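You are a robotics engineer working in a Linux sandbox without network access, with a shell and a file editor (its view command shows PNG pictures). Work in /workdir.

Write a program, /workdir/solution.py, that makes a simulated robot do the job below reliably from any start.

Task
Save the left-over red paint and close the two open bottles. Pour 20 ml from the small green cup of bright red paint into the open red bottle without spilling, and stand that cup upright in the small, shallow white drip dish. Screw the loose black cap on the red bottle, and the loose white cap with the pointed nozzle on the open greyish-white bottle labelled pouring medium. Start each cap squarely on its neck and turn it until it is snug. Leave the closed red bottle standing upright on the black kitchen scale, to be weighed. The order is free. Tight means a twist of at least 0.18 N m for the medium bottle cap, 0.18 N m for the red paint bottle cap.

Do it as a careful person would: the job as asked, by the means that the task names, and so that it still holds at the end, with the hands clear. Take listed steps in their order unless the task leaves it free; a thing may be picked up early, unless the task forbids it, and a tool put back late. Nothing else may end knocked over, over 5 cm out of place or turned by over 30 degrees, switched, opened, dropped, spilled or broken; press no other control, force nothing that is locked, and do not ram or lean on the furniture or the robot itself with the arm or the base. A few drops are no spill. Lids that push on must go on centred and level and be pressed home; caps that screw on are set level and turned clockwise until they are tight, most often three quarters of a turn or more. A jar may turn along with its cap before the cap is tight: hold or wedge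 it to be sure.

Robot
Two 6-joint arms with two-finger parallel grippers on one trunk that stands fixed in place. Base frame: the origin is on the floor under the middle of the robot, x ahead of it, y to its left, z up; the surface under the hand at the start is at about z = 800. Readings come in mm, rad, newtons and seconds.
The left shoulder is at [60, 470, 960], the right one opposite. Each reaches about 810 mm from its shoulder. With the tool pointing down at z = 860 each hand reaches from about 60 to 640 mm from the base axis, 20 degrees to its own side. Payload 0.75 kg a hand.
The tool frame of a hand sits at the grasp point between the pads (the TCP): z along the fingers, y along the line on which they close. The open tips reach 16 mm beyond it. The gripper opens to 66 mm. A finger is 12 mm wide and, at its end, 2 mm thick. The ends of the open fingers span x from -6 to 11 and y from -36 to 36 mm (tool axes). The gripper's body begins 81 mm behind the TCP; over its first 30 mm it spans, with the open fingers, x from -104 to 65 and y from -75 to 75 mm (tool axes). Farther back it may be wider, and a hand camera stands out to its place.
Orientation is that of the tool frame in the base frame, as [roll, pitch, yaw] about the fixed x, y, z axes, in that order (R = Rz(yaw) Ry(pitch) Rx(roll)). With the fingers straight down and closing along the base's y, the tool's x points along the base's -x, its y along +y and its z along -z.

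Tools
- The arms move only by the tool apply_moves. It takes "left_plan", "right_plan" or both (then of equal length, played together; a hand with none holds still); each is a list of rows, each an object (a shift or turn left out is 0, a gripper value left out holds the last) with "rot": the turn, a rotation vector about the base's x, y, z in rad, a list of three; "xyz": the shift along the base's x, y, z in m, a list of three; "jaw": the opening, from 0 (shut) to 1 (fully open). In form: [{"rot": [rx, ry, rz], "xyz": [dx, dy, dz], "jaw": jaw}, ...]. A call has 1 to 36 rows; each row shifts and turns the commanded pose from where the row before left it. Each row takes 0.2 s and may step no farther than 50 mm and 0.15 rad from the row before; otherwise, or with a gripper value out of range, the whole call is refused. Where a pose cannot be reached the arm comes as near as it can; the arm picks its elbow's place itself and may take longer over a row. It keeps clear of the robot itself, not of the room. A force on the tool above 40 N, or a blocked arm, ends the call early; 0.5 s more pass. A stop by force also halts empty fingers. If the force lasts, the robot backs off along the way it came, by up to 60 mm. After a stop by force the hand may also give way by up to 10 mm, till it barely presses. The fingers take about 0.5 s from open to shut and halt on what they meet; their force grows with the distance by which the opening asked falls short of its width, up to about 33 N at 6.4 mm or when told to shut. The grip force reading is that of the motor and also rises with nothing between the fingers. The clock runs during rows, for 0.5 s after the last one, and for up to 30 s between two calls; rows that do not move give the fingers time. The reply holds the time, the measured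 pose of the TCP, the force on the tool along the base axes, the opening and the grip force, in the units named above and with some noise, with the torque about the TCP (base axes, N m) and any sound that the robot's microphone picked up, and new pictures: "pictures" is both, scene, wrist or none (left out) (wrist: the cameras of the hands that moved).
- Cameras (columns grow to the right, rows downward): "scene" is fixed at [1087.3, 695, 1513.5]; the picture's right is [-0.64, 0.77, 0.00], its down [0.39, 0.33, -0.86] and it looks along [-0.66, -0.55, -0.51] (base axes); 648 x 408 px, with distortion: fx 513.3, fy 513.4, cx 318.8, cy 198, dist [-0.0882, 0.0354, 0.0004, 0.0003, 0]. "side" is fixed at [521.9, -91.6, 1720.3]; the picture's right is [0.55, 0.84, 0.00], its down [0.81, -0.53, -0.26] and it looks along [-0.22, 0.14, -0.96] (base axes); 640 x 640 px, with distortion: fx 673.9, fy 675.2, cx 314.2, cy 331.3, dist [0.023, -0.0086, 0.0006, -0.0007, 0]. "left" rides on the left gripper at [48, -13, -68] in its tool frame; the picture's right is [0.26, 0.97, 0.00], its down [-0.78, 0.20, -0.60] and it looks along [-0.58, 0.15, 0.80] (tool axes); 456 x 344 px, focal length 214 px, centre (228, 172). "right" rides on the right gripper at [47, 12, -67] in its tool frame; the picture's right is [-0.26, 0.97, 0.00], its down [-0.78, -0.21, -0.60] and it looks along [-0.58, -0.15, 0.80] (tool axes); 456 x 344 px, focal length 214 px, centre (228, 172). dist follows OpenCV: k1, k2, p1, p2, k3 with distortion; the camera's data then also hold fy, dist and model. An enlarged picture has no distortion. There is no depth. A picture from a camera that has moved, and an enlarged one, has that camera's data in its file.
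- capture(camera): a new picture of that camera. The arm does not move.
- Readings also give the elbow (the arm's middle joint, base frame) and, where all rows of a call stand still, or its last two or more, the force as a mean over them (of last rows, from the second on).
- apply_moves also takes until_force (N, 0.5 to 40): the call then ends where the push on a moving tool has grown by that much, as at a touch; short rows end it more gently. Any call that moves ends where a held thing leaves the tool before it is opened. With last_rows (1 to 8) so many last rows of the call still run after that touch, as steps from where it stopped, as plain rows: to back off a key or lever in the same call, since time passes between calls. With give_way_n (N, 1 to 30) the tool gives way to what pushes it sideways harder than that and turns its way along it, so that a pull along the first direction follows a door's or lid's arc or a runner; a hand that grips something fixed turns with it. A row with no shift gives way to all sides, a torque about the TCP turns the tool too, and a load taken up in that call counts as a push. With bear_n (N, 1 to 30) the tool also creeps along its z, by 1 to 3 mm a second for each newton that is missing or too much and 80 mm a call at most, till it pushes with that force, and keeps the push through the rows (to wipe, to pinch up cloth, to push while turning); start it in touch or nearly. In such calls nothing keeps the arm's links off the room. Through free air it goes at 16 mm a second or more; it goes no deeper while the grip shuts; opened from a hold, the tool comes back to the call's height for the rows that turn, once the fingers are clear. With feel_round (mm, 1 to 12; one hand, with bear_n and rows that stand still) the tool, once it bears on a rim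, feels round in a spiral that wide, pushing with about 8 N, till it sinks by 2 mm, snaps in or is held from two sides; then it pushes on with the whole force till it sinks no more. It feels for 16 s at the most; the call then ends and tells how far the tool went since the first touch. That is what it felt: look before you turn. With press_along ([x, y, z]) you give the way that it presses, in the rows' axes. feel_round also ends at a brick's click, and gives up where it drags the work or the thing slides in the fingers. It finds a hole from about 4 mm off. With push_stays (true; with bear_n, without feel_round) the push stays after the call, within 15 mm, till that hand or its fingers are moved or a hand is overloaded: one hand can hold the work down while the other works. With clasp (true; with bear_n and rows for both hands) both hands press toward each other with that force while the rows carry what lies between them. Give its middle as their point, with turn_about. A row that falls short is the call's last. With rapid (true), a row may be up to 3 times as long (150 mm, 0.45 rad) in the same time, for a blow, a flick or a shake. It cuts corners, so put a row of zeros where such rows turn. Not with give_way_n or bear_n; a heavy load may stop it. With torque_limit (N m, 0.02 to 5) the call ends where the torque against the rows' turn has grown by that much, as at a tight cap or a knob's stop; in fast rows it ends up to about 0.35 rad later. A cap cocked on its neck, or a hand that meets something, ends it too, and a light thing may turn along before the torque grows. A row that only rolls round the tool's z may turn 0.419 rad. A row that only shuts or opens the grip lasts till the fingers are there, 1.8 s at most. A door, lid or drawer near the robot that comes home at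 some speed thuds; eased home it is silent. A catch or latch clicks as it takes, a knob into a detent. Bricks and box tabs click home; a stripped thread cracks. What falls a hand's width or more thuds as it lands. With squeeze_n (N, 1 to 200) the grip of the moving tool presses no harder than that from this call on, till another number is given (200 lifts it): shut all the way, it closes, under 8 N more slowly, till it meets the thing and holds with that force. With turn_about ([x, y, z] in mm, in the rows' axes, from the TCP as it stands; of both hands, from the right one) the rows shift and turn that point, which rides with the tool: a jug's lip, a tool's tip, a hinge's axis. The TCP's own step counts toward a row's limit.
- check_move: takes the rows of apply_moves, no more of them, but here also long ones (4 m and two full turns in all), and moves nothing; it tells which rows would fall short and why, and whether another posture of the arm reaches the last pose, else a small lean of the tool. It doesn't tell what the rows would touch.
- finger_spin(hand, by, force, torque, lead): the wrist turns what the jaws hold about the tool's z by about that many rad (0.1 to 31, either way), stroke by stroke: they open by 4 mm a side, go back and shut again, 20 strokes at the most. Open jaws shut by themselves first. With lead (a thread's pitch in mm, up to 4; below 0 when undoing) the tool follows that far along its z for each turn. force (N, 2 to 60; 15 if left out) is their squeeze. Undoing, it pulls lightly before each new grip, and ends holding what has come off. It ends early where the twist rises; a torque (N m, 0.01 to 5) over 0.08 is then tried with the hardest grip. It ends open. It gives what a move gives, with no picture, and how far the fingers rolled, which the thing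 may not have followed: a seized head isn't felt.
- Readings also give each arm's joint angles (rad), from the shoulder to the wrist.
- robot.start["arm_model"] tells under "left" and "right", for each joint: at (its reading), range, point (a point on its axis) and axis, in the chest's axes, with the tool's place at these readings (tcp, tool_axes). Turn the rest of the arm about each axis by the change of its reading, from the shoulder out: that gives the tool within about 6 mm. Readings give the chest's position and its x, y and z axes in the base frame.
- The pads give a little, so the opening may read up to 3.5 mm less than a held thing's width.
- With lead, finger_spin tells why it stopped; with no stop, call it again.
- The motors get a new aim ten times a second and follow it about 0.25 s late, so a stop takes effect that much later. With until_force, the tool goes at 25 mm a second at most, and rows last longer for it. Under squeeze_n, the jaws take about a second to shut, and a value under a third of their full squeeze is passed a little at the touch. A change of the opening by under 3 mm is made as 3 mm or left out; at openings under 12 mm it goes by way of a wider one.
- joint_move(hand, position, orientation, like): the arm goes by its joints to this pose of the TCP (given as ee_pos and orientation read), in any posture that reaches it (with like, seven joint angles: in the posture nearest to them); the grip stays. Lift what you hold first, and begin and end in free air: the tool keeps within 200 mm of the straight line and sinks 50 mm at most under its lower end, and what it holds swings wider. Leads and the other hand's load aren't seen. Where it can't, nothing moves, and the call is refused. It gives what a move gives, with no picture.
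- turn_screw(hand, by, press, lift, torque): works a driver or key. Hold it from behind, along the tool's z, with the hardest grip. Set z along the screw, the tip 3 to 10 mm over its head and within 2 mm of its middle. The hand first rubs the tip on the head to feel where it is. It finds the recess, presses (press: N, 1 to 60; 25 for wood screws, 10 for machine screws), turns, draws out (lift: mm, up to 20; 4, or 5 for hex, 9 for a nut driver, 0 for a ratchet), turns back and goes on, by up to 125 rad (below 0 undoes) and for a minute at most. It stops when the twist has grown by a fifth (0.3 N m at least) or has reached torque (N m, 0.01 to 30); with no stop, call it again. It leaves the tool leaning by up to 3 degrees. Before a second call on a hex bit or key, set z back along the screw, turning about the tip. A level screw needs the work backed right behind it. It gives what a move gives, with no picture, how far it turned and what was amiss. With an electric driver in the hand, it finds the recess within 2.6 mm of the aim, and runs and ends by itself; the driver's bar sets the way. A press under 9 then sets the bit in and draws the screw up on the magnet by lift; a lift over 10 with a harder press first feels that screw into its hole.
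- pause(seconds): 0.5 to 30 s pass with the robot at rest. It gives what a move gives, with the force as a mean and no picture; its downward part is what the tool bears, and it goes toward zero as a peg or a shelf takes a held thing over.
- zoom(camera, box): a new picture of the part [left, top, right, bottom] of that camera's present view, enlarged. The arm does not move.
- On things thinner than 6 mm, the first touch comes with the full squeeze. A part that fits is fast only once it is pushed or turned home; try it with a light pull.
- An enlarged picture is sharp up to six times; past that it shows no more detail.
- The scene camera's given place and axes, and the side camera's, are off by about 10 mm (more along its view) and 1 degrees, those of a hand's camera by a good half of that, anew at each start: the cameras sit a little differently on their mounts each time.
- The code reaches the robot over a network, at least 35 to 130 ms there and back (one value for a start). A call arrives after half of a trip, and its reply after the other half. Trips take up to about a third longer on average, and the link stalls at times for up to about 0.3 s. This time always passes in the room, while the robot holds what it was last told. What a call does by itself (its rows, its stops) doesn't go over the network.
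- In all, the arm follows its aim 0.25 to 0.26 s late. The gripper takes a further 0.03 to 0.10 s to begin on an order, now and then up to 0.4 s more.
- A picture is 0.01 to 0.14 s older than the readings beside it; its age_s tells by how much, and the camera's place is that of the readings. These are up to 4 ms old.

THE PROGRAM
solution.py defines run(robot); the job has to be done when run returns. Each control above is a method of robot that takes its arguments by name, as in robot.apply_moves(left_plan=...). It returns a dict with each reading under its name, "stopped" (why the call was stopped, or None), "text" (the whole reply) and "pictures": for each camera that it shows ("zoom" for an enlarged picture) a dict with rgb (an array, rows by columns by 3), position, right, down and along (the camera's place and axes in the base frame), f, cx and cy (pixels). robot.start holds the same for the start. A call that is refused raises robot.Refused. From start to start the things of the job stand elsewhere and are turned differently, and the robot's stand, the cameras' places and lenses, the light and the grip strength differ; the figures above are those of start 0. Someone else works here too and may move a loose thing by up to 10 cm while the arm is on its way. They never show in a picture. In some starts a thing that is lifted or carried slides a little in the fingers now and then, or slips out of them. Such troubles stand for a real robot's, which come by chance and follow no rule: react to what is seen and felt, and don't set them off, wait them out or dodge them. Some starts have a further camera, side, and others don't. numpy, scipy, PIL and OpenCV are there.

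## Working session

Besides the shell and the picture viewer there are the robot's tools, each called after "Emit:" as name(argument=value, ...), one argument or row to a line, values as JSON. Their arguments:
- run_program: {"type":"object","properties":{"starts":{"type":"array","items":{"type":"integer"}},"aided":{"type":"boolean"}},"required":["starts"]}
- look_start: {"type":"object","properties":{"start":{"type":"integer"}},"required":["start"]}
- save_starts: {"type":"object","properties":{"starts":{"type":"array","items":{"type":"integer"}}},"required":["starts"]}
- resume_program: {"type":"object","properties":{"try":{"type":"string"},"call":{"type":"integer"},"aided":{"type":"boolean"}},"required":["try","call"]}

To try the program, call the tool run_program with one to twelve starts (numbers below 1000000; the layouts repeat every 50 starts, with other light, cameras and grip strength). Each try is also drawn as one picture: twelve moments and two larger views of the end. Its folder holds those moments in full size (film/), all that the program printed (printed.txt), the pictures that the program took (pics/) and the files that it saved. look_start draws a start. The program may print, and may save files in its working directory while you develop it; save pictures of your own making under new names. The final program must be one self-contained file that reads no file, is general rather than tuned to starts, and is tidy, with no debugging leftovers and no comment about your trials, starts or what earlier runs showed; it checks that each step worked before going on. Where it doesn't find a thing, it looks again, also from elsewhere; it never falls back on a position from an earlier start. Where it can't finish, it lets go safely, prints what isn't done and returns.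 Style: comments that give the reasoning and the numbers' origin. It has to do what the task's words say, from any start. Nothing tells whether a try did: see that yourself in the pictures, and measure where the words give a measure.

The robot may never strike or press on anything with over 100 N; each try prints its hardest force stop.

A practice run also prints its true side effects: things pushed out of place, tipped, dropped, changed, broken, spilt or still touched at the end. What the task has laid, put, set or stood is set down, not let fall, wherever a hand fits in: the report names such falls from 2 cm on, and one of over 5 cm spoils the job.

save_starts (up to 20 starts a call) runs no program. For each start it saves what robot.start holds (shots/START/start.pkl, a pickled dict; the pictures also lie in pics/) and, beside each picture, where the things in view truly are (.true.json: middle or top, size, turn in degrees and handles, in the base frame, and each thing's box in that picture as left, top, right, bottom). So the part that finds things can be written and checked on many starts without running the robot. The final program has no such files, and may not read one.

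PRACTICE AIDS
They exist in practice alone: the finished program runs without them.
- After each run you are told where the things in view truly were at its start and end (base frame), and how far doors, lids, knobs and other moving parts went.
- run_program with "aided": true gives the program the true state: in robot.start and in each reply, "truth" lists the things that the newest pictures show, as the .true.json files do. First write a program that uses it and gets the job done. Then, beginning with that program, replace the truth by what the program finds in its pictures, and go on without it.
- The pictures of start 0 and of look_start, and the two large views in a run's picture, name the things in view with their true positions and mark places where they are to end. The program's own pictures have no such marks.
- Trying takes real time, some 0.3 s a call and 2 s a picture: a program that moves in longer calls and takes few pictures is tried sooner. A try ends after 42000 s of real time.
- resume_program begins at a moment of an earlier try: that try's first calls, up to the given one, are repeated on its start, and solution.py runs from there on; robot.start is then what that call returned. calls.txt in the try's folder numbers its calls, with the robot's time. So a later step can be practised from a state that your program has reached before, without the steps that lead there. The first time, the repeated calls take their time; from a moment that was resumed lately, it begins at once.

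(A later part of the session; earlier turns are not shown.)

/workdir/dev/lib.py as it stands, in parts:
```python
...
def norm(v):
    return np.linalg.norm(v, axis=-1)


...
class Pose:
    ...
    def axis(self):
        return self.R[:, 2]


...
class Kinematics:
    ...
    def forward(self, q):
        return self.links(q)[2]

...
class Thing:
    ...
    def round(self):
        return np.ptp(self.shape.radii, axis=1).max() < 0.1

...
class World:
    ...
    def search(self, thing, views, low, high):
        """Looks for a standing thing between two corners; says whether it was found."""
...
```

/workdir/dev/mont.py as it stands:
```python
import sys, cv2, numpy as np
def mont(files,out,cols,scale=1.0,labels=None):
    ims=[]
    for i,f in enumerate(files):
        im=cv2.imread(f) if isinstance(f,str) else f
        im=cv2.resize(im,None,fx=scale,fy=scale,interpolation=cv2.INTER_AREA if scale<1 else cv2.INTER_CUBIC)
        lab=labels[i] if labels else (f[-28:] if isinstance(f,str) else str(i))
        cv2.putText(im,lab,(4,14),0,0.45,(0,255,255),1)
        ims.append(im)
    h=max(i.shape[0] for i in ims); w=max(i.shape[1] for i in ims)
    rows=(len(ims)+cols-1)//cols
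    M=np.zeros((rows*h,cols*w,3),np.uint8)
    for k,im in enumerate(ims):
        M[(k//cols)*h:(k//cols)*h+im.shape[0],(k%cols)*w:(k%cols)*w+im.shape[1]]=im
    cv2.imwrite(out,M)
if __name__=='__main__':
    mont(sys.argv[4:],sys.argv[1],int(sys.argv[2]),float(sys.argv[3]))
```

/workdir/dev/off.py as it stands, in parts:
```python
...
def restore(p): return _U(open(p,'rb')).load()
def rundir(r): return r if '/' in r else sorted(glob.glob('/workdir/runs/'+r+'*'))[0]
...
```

```bash
cd /workdir; sed -n 208,222p runs/046_start92/notes.txt | cut -c1-185; sed -n 372,378p runs/046_start92/calls.txt | cut -c1-260; ls runs/046_start92 runs/046_start92/film; cat dev/show.py
```

```text
 614.5 #387 ===== 5 close the medium bottle
 624.2 #388 jaws: right (66.0,) -> 65.7 F 0.1 
 628.6 #389   settle right [ 471. -101. 1003.] [-0.2 -0.   1.8] -> [-0.2 -0.   1.8] 0.6deg n 0 F [-17. -16.  -6.]
 628.6 #392 refresh:right False 
 628.6 #395 measure:medium bottle,right at [479.8 -92.3 800. ] moved [-1.2 -0.2  0. ] [0. 0. 0.] deg tilt 0.0 like 0.28 true-mine [2.2 3.3 0. ] tilt 0 
 633.5 #397   settle right [473. -98. 988.] [-3.1 -2.7 -8.3] -> [-0.5 -0.1  1.5] 0.3deg n 1 F [5. 2. 6.]
 641.5 #403   settle right [479. -93. 964.] [1.9 1.6 1. ] -> [ 0.4 -0.   0.7] 0.3deg n 5 F [-17. -14.  -4.]
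 644.1 #404 jaws: right (0, 25) -> 31.3 F 23.3 
 647.3 #406   settle right [479. -93. 988.] [-0.   0.5  3. ] -> [0.1 0.6 0.8] 0.4deg n 1 F [ -7.  -6. -11.]
 647.3 #406 take:medium bottle  
 648.4 #407   settle right [479. -94. 988.] [-0.1 -0.5  0.5] -> [-0.1 -0.5  0.5] 0.1deg n 0 F [ -6.  -4. -10.]
 652.8 #409   settle right [333. -64. 988.] [-1.1  0.   9. ] -> [1.1 0.1 1.2] 0.3deg n 1 F [12. 14. -3.]
 652.8 #409 carry:right  
 652.8 #412 refresh:right False 
 652.8 #415 measure_held:medium bottle,right at [332.4 -63.8 819.5] moved [-0.1  0.7  0.7] [-0.6  0.3  0. ] deg tilt 0.9 like 0.34 true-mine [ 2.1  3.7 -0.5] tilt 1 
372 598.8 s apply_moves
373 600.8 s apply_moves
374 602.0 s apply_moves
375 605.2 s apply_moves
376 607.0 s apply_moves
377 609.2 s apply_moves
378 613.6 s apply_moves
runs/046_start92:
calls.txt
film
film.png
log.pkl
moves.pkl
notes.txt
pics
printed.txt
solution.py
state_1.pkl
state_2.pkl
state_3.pkl
state_4.pkl
state_5.pkl
state_6.pkl
state_7.pkl

runs/046_start92/film:
00_0s.png
01_48s.png
02_121s.png
03_164s.png
04_208s.png
05_286s.png
06_373s.png
07_502s.png
08_624s.png
09_687s.png
10_786s.png
11_871s.png
"""show.py RUN calls(a-b,c,...)|tag cols size"""
from off import *
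V=load(sys.argv[1]); cols=int(sys.argv[3]); size=int(sys.argv[4])
def want(v):
    for w in sys.argv[2].split(','):
        if w[0].isdigit():
            a=w.split('-')
            if int(a[0])<=v.call<=int(a[-1]): return True
        elif v.tag.startswith(w): return True
vs=[v for v in V if want(v)][eval('np.s_['+sys.argv[5]+']') if len(sys.argv)>5 else np.s_[:]]
ims=[]
for v in vs:
    im=cv2.resize(np.clip(bgr(v)*1.3,0,255).astype(np.uint8),None,fx=1.5,fy=1.5,interpolation=cv2.INTER_CUBIC)
    for sh,p in v.fits: draw(v,sh,p,1.5,im=im)
    im=cv2.resize(im,(size,int(v.rgb.shape[0]*size/v.rgb.shape[1])),interpolation=cv2.INTER_AREA); h=int(size*.8)
    if im.shape[0]>h: im=cv2.resize(im,(int(size*h/im.shape[0]),h),interpolation=cv2.INTER_AREA)
    ims.append(cv2.copyMakeBorder(im,0,h-im.shape[0],0,size-im.shape[1],cv2.BORDER_CONSTANT))
mont(ims,'/workdir/dev/m1.png',cols,1,[f'#{v.call} {v.tag} {v.name}' for v in vs]); print(len(vs))
```

```bash
cd /workdir/dev; cat > t35.py <<'EOF'
from off import *
run=sys.argv[1]; job,k,c=restore(rundir(run)+'/state_1.pkl'); M=restore(rundir(run)+'/moves.pkl')
for m in M:
    if any(int(r.split('-')[0])<=m['call']<=int(r.split('-')[-1]) for r in sys.argv[2].split(',')):
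        kin=job.arms[m['arm']].kin; raw=kin.forward(m['q'])
        print(m['call'],m['arm'][0],'t %.1f n %d'%(m['t'],m['n']),'raw',raw.p.round(1),'cal',m['pose'].p.round(1),'axis',m['pose'].axis.round(2),'gap %.1f'%m['gap'],'F',np.round(m['F']),'lag',((m['cmd']-m['q'])*1000).round(),m['o'])
EOF
python3 t35.py 046_start92 371-377,401-406; python3 show.py 046_start92 363-368,379-383 4 400 0:8
```

```text
371 r t 597.6 n 3 raw [472.6 -99.6 985.1] cal [ 471.9 -101.5  984. ] axis [ 0.21  0.19 -0.96] gap 66.0 F [-15. -13.  -6.] lag [  2. -11. -10.  -2.  -4.  -1.] {}
372 r t 598.8 n 3 raw [475.1 -96.2 990.1] cal [474.3 -98.1 988.9] axis [ 0.22  0.2  -0.95] gap 66.0 F [-10.  -9.  -2.] lag [  1. -11.  -6.  -1. -13.   3.] {}
373 r t 600.8 n 7 raw [482.2 -90.1 969.9] cal [481.  -91.5 968.7] axis [ 0.23  0.21 -0.95] gap 66.0 F [4. 3. 7.] lag [ 0. -2. -5.  0.  2.  2.] {}
374 r t 602.0 n 3 raw [481.1 -91.  965.2] cal [479.9 -92.4 964.1] axis [ 0.23  0.2  -0.95] gap 66.0 F [3. 2. 8.] lag [-1. -5.  0.  0.  1.  2.] {}
375 r t 605.2 n 4 raw [480.6 -92.5 960.8] cal [479.5 -94.  959.7] axis [ 0.22  0.19 -0.96] gap 0.0 F [-3. -2.  2.] lag [  0. -12.   0.   2.  -6.   1.] {'squeeze_n': 25}
376 r t 607.0 n 4 raw [480.5 -92.5 960.5] cal [479.4 -94.  959.4] axis [ 0.22  0.19 -0.96] gap 65.7 F [-2. -2.  3.] lag [  0. -12.  -1.   2.  -6.   1.] {'squeeze_n': 200}
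377 r t 609.2 n 8 raw [471.9 -99.7 995.3] cal [ 471.2 -101.7  994.2] axis [ 0.22  0.19 -0.96] gap 65.7 F [ 1.  1. -9.] lag [  0. -50. -14.   3.   7.  -4.] {}
401 r t 639.1 n 3 raw [478.8 -92.6 964.3] cal [477.3 -94.3 963.3] axis [ 0.21  0.19 -0.96] gap 65.7 F [-18. -15.  -4.] lag [  3.  -8. -12.  -3.  -5.   1.] {}
402 r t 640.3 n 3 raw [480.7 -90.7 965.3] cal [479.1 -92.3 964.3] axis [ 0.22  0.2  -0.95] gap 65.7 F [-8. -6.  0.] lag [  2.  -8. -11.  -2.  -0.   0.] {}
403 r t 641.5 n 3 raw [479.7 -91.7 964.6] cal [478.1 -93.4 963.6] axis [ 0.22  0.19 -0.96] gap 65.7 F [-17. -14.  -4.] lag [  2. -10.  -8.  -2.  -1.  -1.] {}
404 r t 644.1 n 4 raw [480.7 -91.3 968.6] cal [479.1 -93.  967.6] axis [ 0.22  0.2  -0.95] gap 31.3 F [-7. -8.  1.] lag [ 2. -7. -2. -2. -3. -1.] {'squeeze_n': 25}
405 r t 646.1 n 7 raw [480.5 -91.5 985.6] cal [479.1 -93.4 984.6] axis [ 0.22  0.19 -0.96] gap 31.6 F [ -7.  -6. -11.] lag [  3. -43. -13.  -2.  -1.   4.] {}
406 r t 647.3 n 3 raw [480.3 -91.6 987.8] cal [479.  -93.6 986.8] axis [ 0.22  0.19 -0.96] gap 31.3 F [ -7.  -6. -11.] lag [  3. -42. -17.  -2.  -0.   6.] {}
8
```

View /workdir/dev/m1.png

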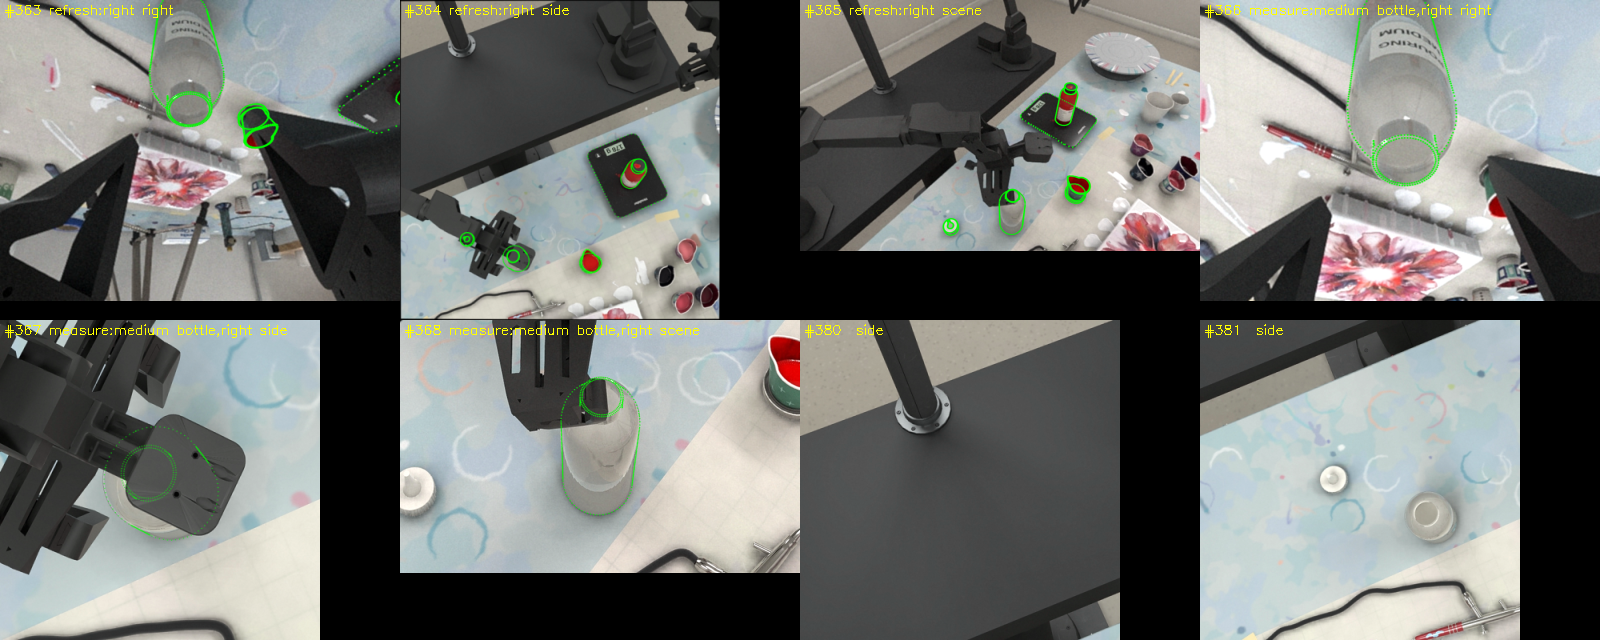

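```bash
cd /workdir/dev; python3 t35.py 046_start88 505-519,593-604,771-783; python3 show.py 046_start88 508-512,595-599,773-777 4 400
```

```text
505 l t 784.2 n 7 raw [337.7 -77.5 888.2] cal [354.7 -65.2 885.2] axis [ 0.48 -0.87 -0.1 ] gap 65.5 F [-5.  8.  8.] lag [ -1.  -9. -10.  -2.  -3.   3.] {}
506 l t 785.4 n 3 raw [343.5 -76.4 889.1] cal [360.3 -64.  886.1] axis [ 0.49 -0.87 -0.1 ] gap 65.5 F [-3.  3. -9.] lag [ -3. -46.  -6.  -2.  -6.   2.] {}
507 l t 786.6 n 3 raw [339.7 -78.8 892.1] cal [356.7 -66.6 889.2] axis [ 0.48 -0.87 -0.1 ] gap 65.5 F [ 2. -3. -9.] lag [  4. -51.  -1.   4.  -9.  -1.] {}
512 l t 789.3 n 7 raw [339.6 -93.1 891.3] cal [362.2 -78.6 889.4] axis [ 0.48 -0.87 -0.09] gap 65.5 F [-4. 10.  7.] lag [  2.  -9. -10.  -1.  -3.   3.] {}
513 l t 790.5 n 3 raw [341.5 -93.2 892.4] cal [364.2 -78.6 890.6] axis [ 0.48 -0.87 -0.09] gap 65.5 F [-6. 10.  6.] lag [ -1. -10. -10.   8.  -0.   1.] {}
514 l t 792.9 n 9 raw [ 364.2 -133.9  889.9] cal [ 387.4 -119.3  887.9] axis [ 0.48 -0.87 -0.09] gap 65.9 F [-7. 15.  6.] lag [  4.  -6. -13.   6.   3.  -0.] {}
515 l t 794.1 n 3 raw [ 364.9 -134.1  888.2] cal [ 388.  -119.5  886.2] axis [ 0.48 -0.87 -0.09] gap 65.5 F [-4. 11.  6.] lag [  6.  -8. -10.  11.   2.  -5.] {}
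516 l t 795.3 n 3 raw [ 364.9 -134.2  888.1] cal [ 388.  -119.6  886.1] axis [ 0.48 -0.87 -0.09] gap 65.9 F [-3.  8.  5.] lag [ 7. -8. -9.  9.  3. -7.] {}
517 l t 796.5 n 3 raw [ 364.2 -134.3  887.2] cal [ 387.3 -119.7  885.2] axis [ 0.48 -0.87 -0.1 ] gap 65.9 F [-1.  4.  4.] lag [  8.  -8. -10.   3.  -1.  -8.] {}
518 l t 799.5 n 4 raw [ 361.1 -136.2  886.8] cal [ 384.2 -121.7  884.8] axis [ 0.48 -0.87 -0.1 ] gap 0.0 F [-1.  4.  3.] lag [ 2. -9. -8.  1. -1. -1.] {'squeeze_n': 28}
519 l t 801.2 n 4 raw [ 361.  -136.2  886.4] cal [ 384.1 -121.7  884.4] axis [ 0.48 -0.87 -0.1 ] gap 65.9 F [-2.  4.  4.] lag [  2. -10.  -8.   1.  -2.   1.] {'squeeze_n': 200}
593 l t 931.8 n 22 raw [338.3 -76.2 970.4] cal [355.1 -64.4 969.7] axis [ 0.48 -0.87 -0.09] gap 65.9 F [-0. -2.  6.] lag [ 3. -3. -6.  0. -9.  0.] {}
594 l t 933.8 n 7 raw [335.6 -77.7 891.5] cal [354.  -65.8 890.8] axis [ 0.48 -0.87 -0.09] gap 65.9 F [-4.  9.  8.] lag [  2.  -4. -15.   2.  -4.   1.] {}
599 l t 936.4 n 7 raw [344.4 -91.2 891.4] cal [362.8 -78.8 889.7] axis [ 0.48 -0.87 -0.09] gap 65.9 F [-7. 13.  6.] lag [  2.  -7. -15.   2.   7.  -6.] {}
600 l t 938.8 n 9 raw [ 368.4 -132.3  889.2] cal [ 387.  -120.1  887.4] axis [ 0.48 -0.87 -0.09] gap 65.9 F [-8. 14.  6.] lag [  4.  -4. -13.   0.  -1.  -3.] {}
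601 l t 940.0 n 3 raw [ 368.  -132.5  888.8] cal [ 386.6 -120.3  887. ] axis [ 0.48 -0.87 -0.09] gap 65.9 F [-0.  4.  4.] lag [ 5. -4. -2.  2. -8. -3.] {}
602 l t 941.2 n 3 raw [ 367.4 -132.   887.7] cal [ 386.  -119.8  885.9] axis [ 0.48 -0.87 -0.1 ] gap 65.9 F [ 2. -3.  6.] lag [  6.  -5.  -1.   3. -10.  -3.] {}
603 l t 942.8 n 4 raw [ 366.  -132.7  887.4] cal [ 384.6 -120.6  885.6] axis [ 0.48 -0.87 -0.09] gap 57.0 F [ 4. -3.  4.] lag [ 3. -7. -1. -0. -4.  2.] {'squeeze_n': 28}
604 l t 943.8 n 2 raw [ 365.8 -133.5  887.4] cal [ 384.6 -121.4  885.6] axis [ 0.48 -0.87 -0.08] gap 57.0 F [-6. 11.  8.] lag [  4.  -3. -11.   5.  -4.  -2.] {}
771 l t 1221.1 n 20 raw [ 302.5  -36.5 1065.4] cal [ 316.9  -25.6 1064.6] axis [ 0.46 -0.88 -0.08] gap 65.9 F [ 1. -1.  8.] lag [ -2.  -4.  -0. -14.  -9.  14.] {}
772 l t 1223.5 n 9 raw [298.9 -37.6 892.8] cal [317.4 -26.1 892. ] axis [ 0.45 -0.89 -0.09] gap 65.9 F [ 3. -2.  6.] lag [ -2.  -2.   1.  -6. -14.   7.] {}
777 l t 1226.2 n 7 raw [311.1 -46.8 886.4] cal [322.7 -38.1 885. ] axis [ 0.46 -0.88 -0.11] gap 65.9 F [-7. 10.  6.] lag [-4. -5. -5. -2. -7.  6.] {}
778 l t 1227.4 n 3 raw [312.2 -46.7 889.7] cal [323.9 -38.  888.3] axis [ 0.46 -0.88 -0.09] gap 65.9 F [-4.  7.  6.] lag [ -2.  -7.  -9.  -3. -11.   1.] {}
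779 l t 1228.6 n 3 raw [312.6 -47.6 892.2] cal [324.4 -39.  890.9] axis [ 0.46 -0.89 -0.08] gap 65.9 F [-6.  8.  8.] lag [ 1. -7. -9.  4. -5.  2.] {}
780 l t 1231.0 n 9 raw [334.8 -88.5 887.9] cal [346.5 -80.1 886.5] axis [ 0.46 -0.88 -0.08] gap 65.9 F [-6. 12.  6.] lag [  3.  -6. -12.   4.   2.  -9.] {}
781 l t 1232.2 n 3 raw [334.3 -89.3 887.2] cal [346.  -80.9 885.8] axis [ 0.46 -0.88 -0.09] gap 65.9 F [-4.  9.  4.] lag [  2.  -7. -10.  -2.  -0.  -4.] {}
782 l t 1233.8 n 4 raw [333.8 -89.8 887.3] cal [345.6 -81.4 885.9] axis [ 0.46 -0.88 -0.09] gap 58.1 F [-5.  8.  7.] lag [ 2. -8. -9.  2.  0. -3.] {'squeeze_n': 28}
783 l t 1234.8 n 2 raw [334.3 -90.1 887.5] cal [346.1 -81.7 886.1] axis [ 0.46 -0.88 -0.08] gap 58.1 F [-4. 12.  8.] lag [  2.  -2. -11.   1. -11.  -3.] {}
12
```

View /workdir/dev/m1.png

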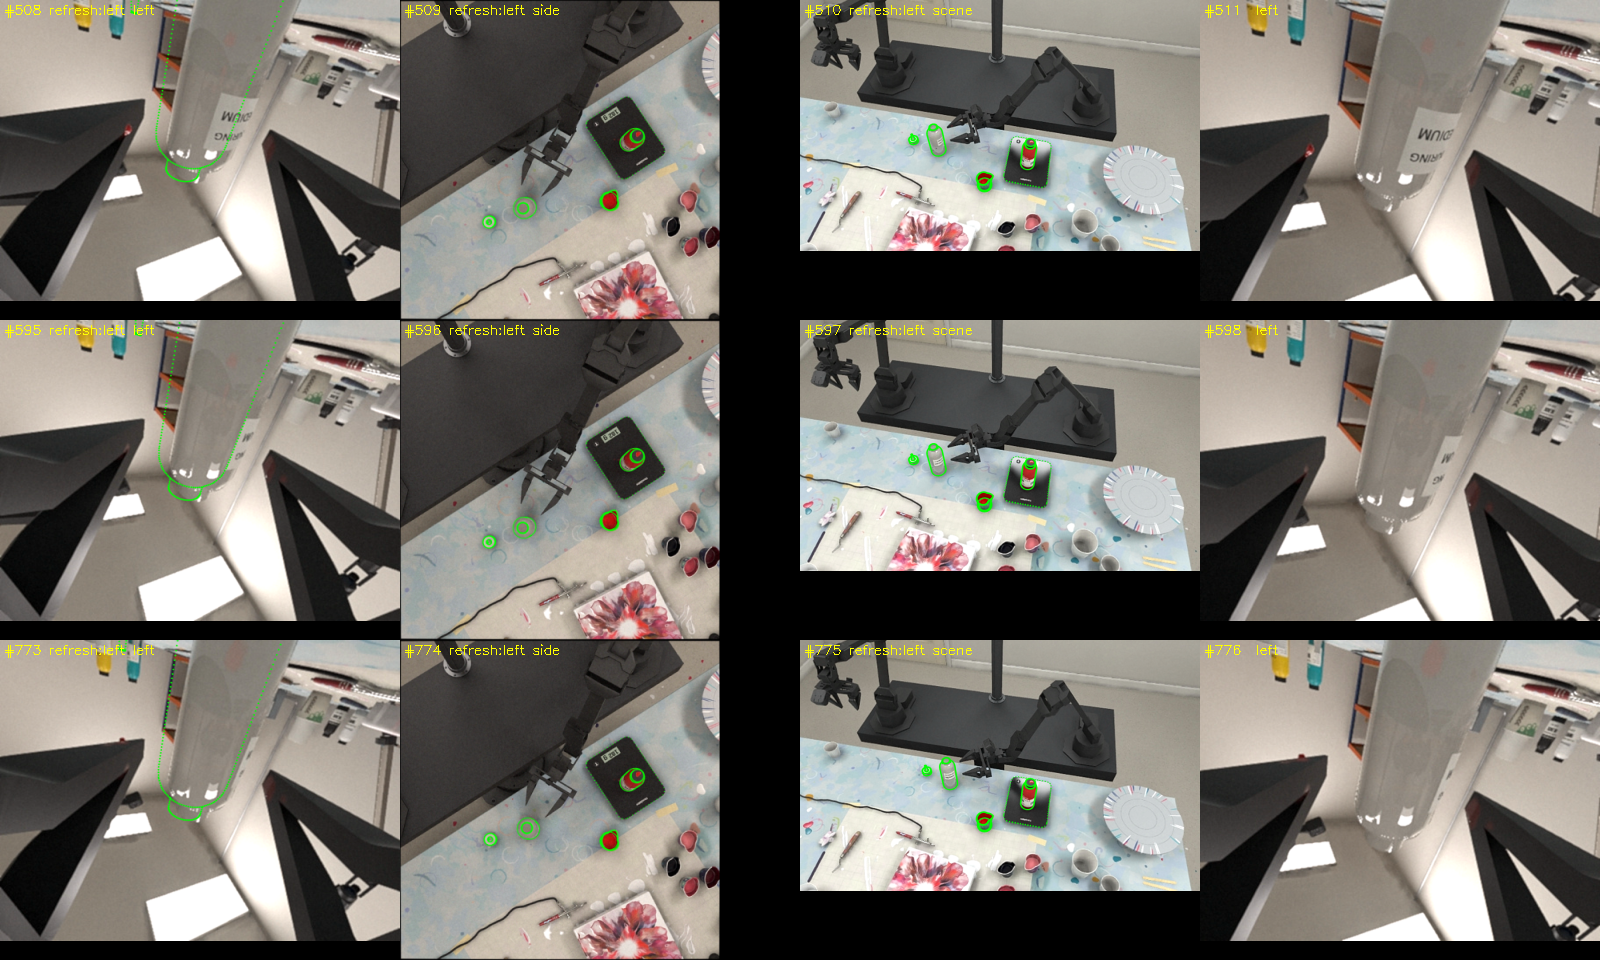

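```bash
cd /workdir; for r in runs/03[678]_* runs/04[456]_*; do echo -n "$(basename $r): "; grep -h "=====\|  bear" $r/notes.txt 2>/dev/null | awk '/=====/{ if ($4==3||$4==5) printf " |%s ",$4; next} /feel_round/{printf "F"; next} /\[6\]/{printf "b"; next} /torque/{printf "t"; next} {printf "u"}'; echo; done; cd dev; python3 show.py 046_start88 803-808,826-831,845-850 5 330
```

```text
036_start66:  |3 bttt |5 bFtu |5 bttt
036_start70:  |3 
036_start72:  |3 bFttt |5 bttt
036_start74:  |3 bttt |5 bFttt
036_start75:  |3 bFtttt |5 bttt
036_start76:  |3 bFttt |5 bFttt
037_start77:  |3 bF |3 bFbF |3 bF |3  |3 bF
037_start78:  |3  |3 bFtttt |3  |3  |3 
037_start79:  |3  |3 bFttt |5 bttt
037_start80:  |3 bttt |5  |5 bFbFtttt
038_start70:  |3 bttt |3 tt |5  |5 bFttt
038_start81:  |3 bFttt |5 bttt
038_start82:  |3 bFbttt |5 bttt
038_start83:  |3 bttt |5 bttt
038_start84:  |3 bFttt |5 bttt
038_start85:  |3 bttt |5 bttt
044_start77:  |3 bFttt |5 bttt
044_start78:  |3  |3  |3  |3  |3 
044_start86: 
044_start87: 
045_start78:  |3 bttt |5 bFbFttt
045_start86:  |3 bFttt |5 bFttt
045_start87:  |3 bttt |5 bFttt
046_start88:  |3 bttt |5  |5 bF |5  |5 bFbFbF |5 bFttt
046_start89:  |3 bttt |5 bttt
046_start90:  |3 bttt |5 bttt
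046_start91:  |3 bFbFttt |5 bttt
046_start92:  |3 bFttt |5  |5 bttt
046_start93:  |3 bttt |5 bFtu |5 bFtttt
046_start94:  |3 bFttt |5 bttt
046_start95:  |3 bFttt |5 bFbttt
18
```

View /workdir/dev/m1.png

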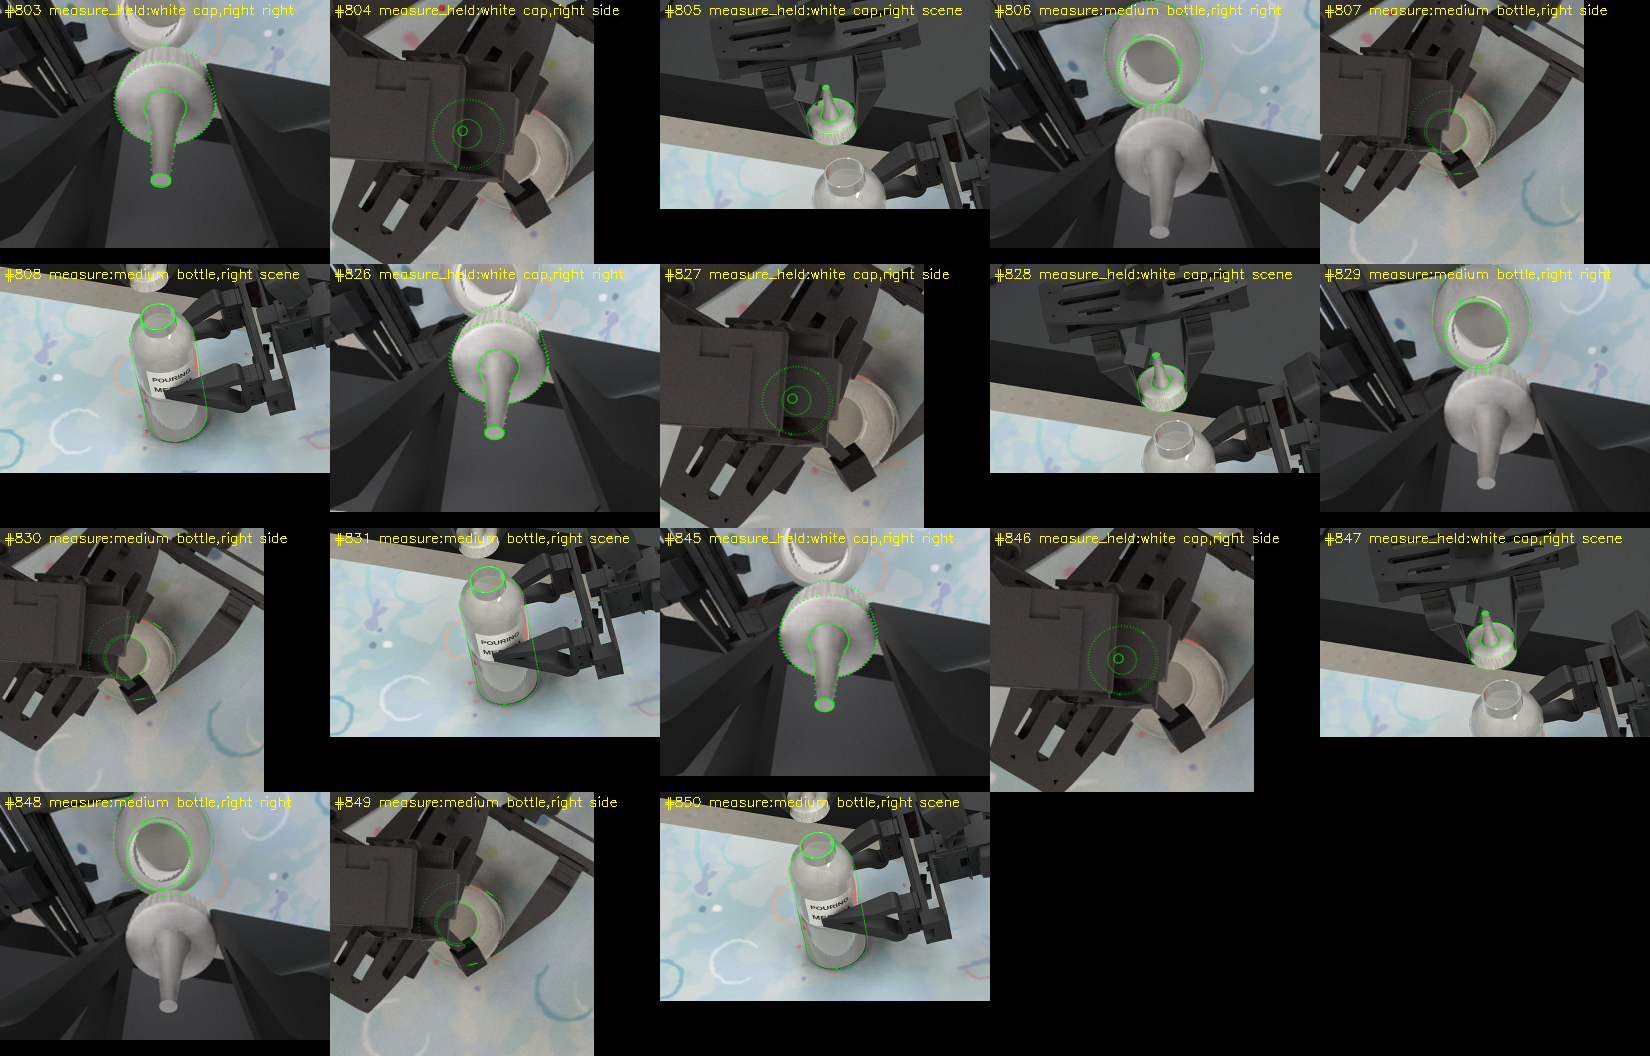

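```bash
cd /workdir; for r in runs/03[678]_* runs/04[456]_*; do grep -h "jaws: .* (0, 25)" $r/notes.txt 2>/dev/null | awk '{printf "%s ",$8}'; echo -n "| "; done; echo; cd dev; python3 t35.py 046_start88 50-63; python3 show.py 046_start88 57-62 3 480
```

```text
31.7 36.0 | | 31.0 36.2 | 31.8 35.9 | 31.5 35.7 | 31.5 36.0 | | | 31.7 35.5 | 31.7 31.7 36.1 | 31.5 31.7 36.0 | 31.3 36.1 | 31.7 36.0 | | 31.7 36.2 | 31.0 35.6 | 31.5 36.0 | | | | 31.6 36.0 | 31.7 36.1 | 31.5 36.0 | 31.4 33.7 38.9 32.2 35.9 | 31.8 36.3 | 31.7 35.8 36.2 | | 0.0 31.3 36.0 | 31.5 35.7 | 31.5 36.0 | 31.1 35.4 | 
50 l t 126.2 n 3 raw [425.  -22.8 917.2] cal [422.4 -15.5 919.1] axis [ 0.17 -0.23 -0.96] gap 65.9 F [-2.  5.  2.] lag [  4. -13.   1.   4.  -7.   6.] {}
51 l t 127.4 n 3 raw [424.4 -22.5 916.4] cal [421.8 -15.3 918.3] axis [ 0.17 -0.23 -0.96] gap 65.9 F [ 2. -6.  4.] lag [ -1. -13.   2.   3.  -8.   6.] {}
52 l t 129.2 n 4 raw [424.3 -22.3 915.6] cal [421.7 -15.1 917.6] axis [ 0.17 -0.23 -0.96] gap 50.3 F [ 3. -4.  6.] lag [ -0. -13.  -1.   2.  -6.   2.] {'squeeze_n': 28}
53 l t 131.7 n 7 raw [424.1 -21.9 932.1] cal [421.3 -14.8 934.1] axis [ 0.17 -0.23 -0.96] gap 50.3 F [  7. -10.  -5.] lag [ -1. -49. -15.   2.   3.   2.] {}
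54 l t 132.9 n 3 raw [424.6 -23.2 937.9] cal [421.8 -16.2 939.8] axis [ 0.17 -0.24 -0.96] gap 48.1 F [-1.  1. -8.] lag [ -2. -49.  -9.   4.   2.   2.] {}
55 l t 134.1 n 2 raw [424.9 -21.7 951.7] cal [421.9 -14.8 953.7] axis [ 0.17 -0.23 -0.96] gap 47.7 F [ -3.   3. -10.] lag [  1. -48. -17.   1.   4.   4.] {}
56 l t 138.5 n 19 raw [398.6 245.2 954.1] cal [390.3 250.4 954.6] axis [ 0.23 -0.16 -0.96] gap 46.2 F [ 11. -10.  -0.] lag [  0. -35.   5.  -1. -15.   7.] {}
63 l t 144.7 n 14 raw [394.3  75.3 958.7] cal [390.6  81.  958.8] axis [ 0.18 -0.24 -0.96] gap 28.9 F [ 6. -8.  5.] lag [0. 0. 0. 0. 0. 0.] {}
6
```

View /workdir/dev/m1.png

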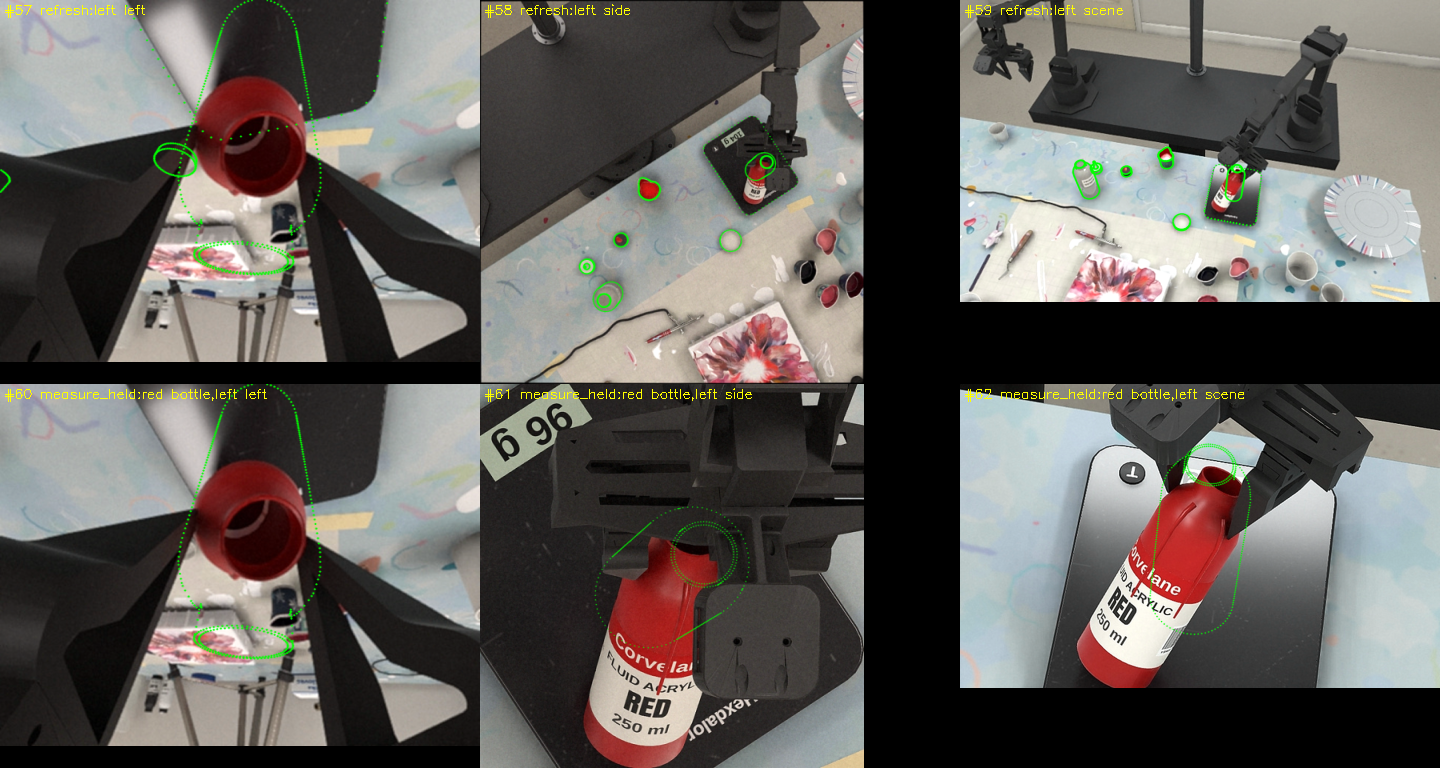

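```bash
cd /workdir/dev; cat > t36.py <<'EOF'
from off import *
import re,os
for r in sorted(glob.glob('/workdir/runs/0[234]*')):
    if not os.path.exists(r+'/notes.txt'): continue
    L=open(r+'/notes.txt').read().split('\n'); out=[]
    for i,l in enumerate(L):
        m=re.search(r'#(\d+) measure_held:(\w+ ?\w*),.* at \[(.*?)\] moved \[(.*?)\] \[(.*?)\] deg',l)
        if m:
            d=np.array(m[4].split(),float); a=np.array(m[5].split(),float)
            if norm(d)>6 or norm(a[:2])>6: out.append('#%s %s z%s d%s %.0fdeg'%(m[1],m[2],m[3].split()[2],d.round(),norm(a[:2])))
        m=re.search(r'#(\d+) (carry|take):.*TROUBLE.*(left the tool|slipped)',l)
        if m: out.append('#%s OUT(%s %s)'%(m[1],m[2],[x for x in L[:i+1] if ' take:' in x][-1].split('take:')[1][:8]))
        if 'not seen between' in l and 'measure_held' in l: out.append(l[7:45])
    if out: print(os.path.basename(r),'; '.join(out))
EOF
python3 t36.py | cut -c1-330; ls -d ../runs/0[234]* | wc -l
```

```text
026_start0 #626 OUT(carry medium b)
029_start61 #404 OUT(carry medium b)
029_start65 #165 cup z832.4 d[-0.  4.  5.] 8deg; #423 white cap z985.4 d[-2. -1. -0.] 10deg
033_start67 #217 red bottle z825.5 d[-2.  1.  6.] 0deg; #354 OUT(take medium b)
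033_start69 #535 white cap z986.5 d[-2. -0.  2.] 10deg
033_start71 #204 OUT(carry red bott)
033_start72 #231 cup z818.1 d[-6. -3. -1.] 7deg
036_start66 #210 cup z808.8 d[ 0. -4.  5.] 9deg; #564 white cap z988.8 d[-3. -1.  3.] 11deg
036_start70 #57 red bottle z835.3 d[ 7. -2. -5.] 3deg
036_start75 #189 cup z808.1 d[ 7. -0.  6.] 7deg; #205 cup z807.9 d[-2. -3.  6.] 7deg
036_start76 #108 cup z946.8 d[-2. -5. -4.] 14deg
037_start77 #175 cup z806.5 d[-1. -3.  6.] 4deg; #537 black cap z979.6 d[4. 2. 1.] 21deg; #636 black cap z972.4 d[ 8.  2. -3.] 8deg; #643 black cap z822.8 d[-2.  0.  3.] 19deg
037_start79 #274 cup z806.4 d[-4.  1.  9.] 14deg; #281 cup z822.4 d[ 0. -4.  3.] 13deg; #335 cup z806.6 d[ 5. -3.  7.] 9deg
037_start80 #308 red bottle z814. d[ 11.  -8. -26.] 9deg; #309 OUT(carry red bott); #335 OUT(take medium b)
038_start70 #417 OUT(carry medium b)
044_start78 #45 OUT(take red bott); #99 red bottle z818.6 d[-4.  2. -5.] 2deg
045_start78 #224 red bottle z812.3 d[-0.  3. -6.] 1deg; #362 medium bottle z817.6 d[6. 8. 1.] 4deg; #375 medium bottle z803.8 d[-4. -7.  2.] 3deg
045_start87 #38 OUT(carry red bott); #344 OUT(carry red bott)
046_start88 #62 measure_held:red bottle,left TROUB; #63 OUT(carry red bott); #244 cup z957.5 d[4. 2. 5.] 8deg
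046_start90 #279 black cap z966.5 d[ 0.  0. -6.] 2deg; #479 OUT(carry medium b)
046_start93 #529 white cap z985.7 d[-3. -1.  1.] 18deg
046_start94 #205 cup z806.8 d[-4.  4.  6.] 9deg; #258 red bottle z806.1 d[ -1.   0. -13.] 0deg
73
```

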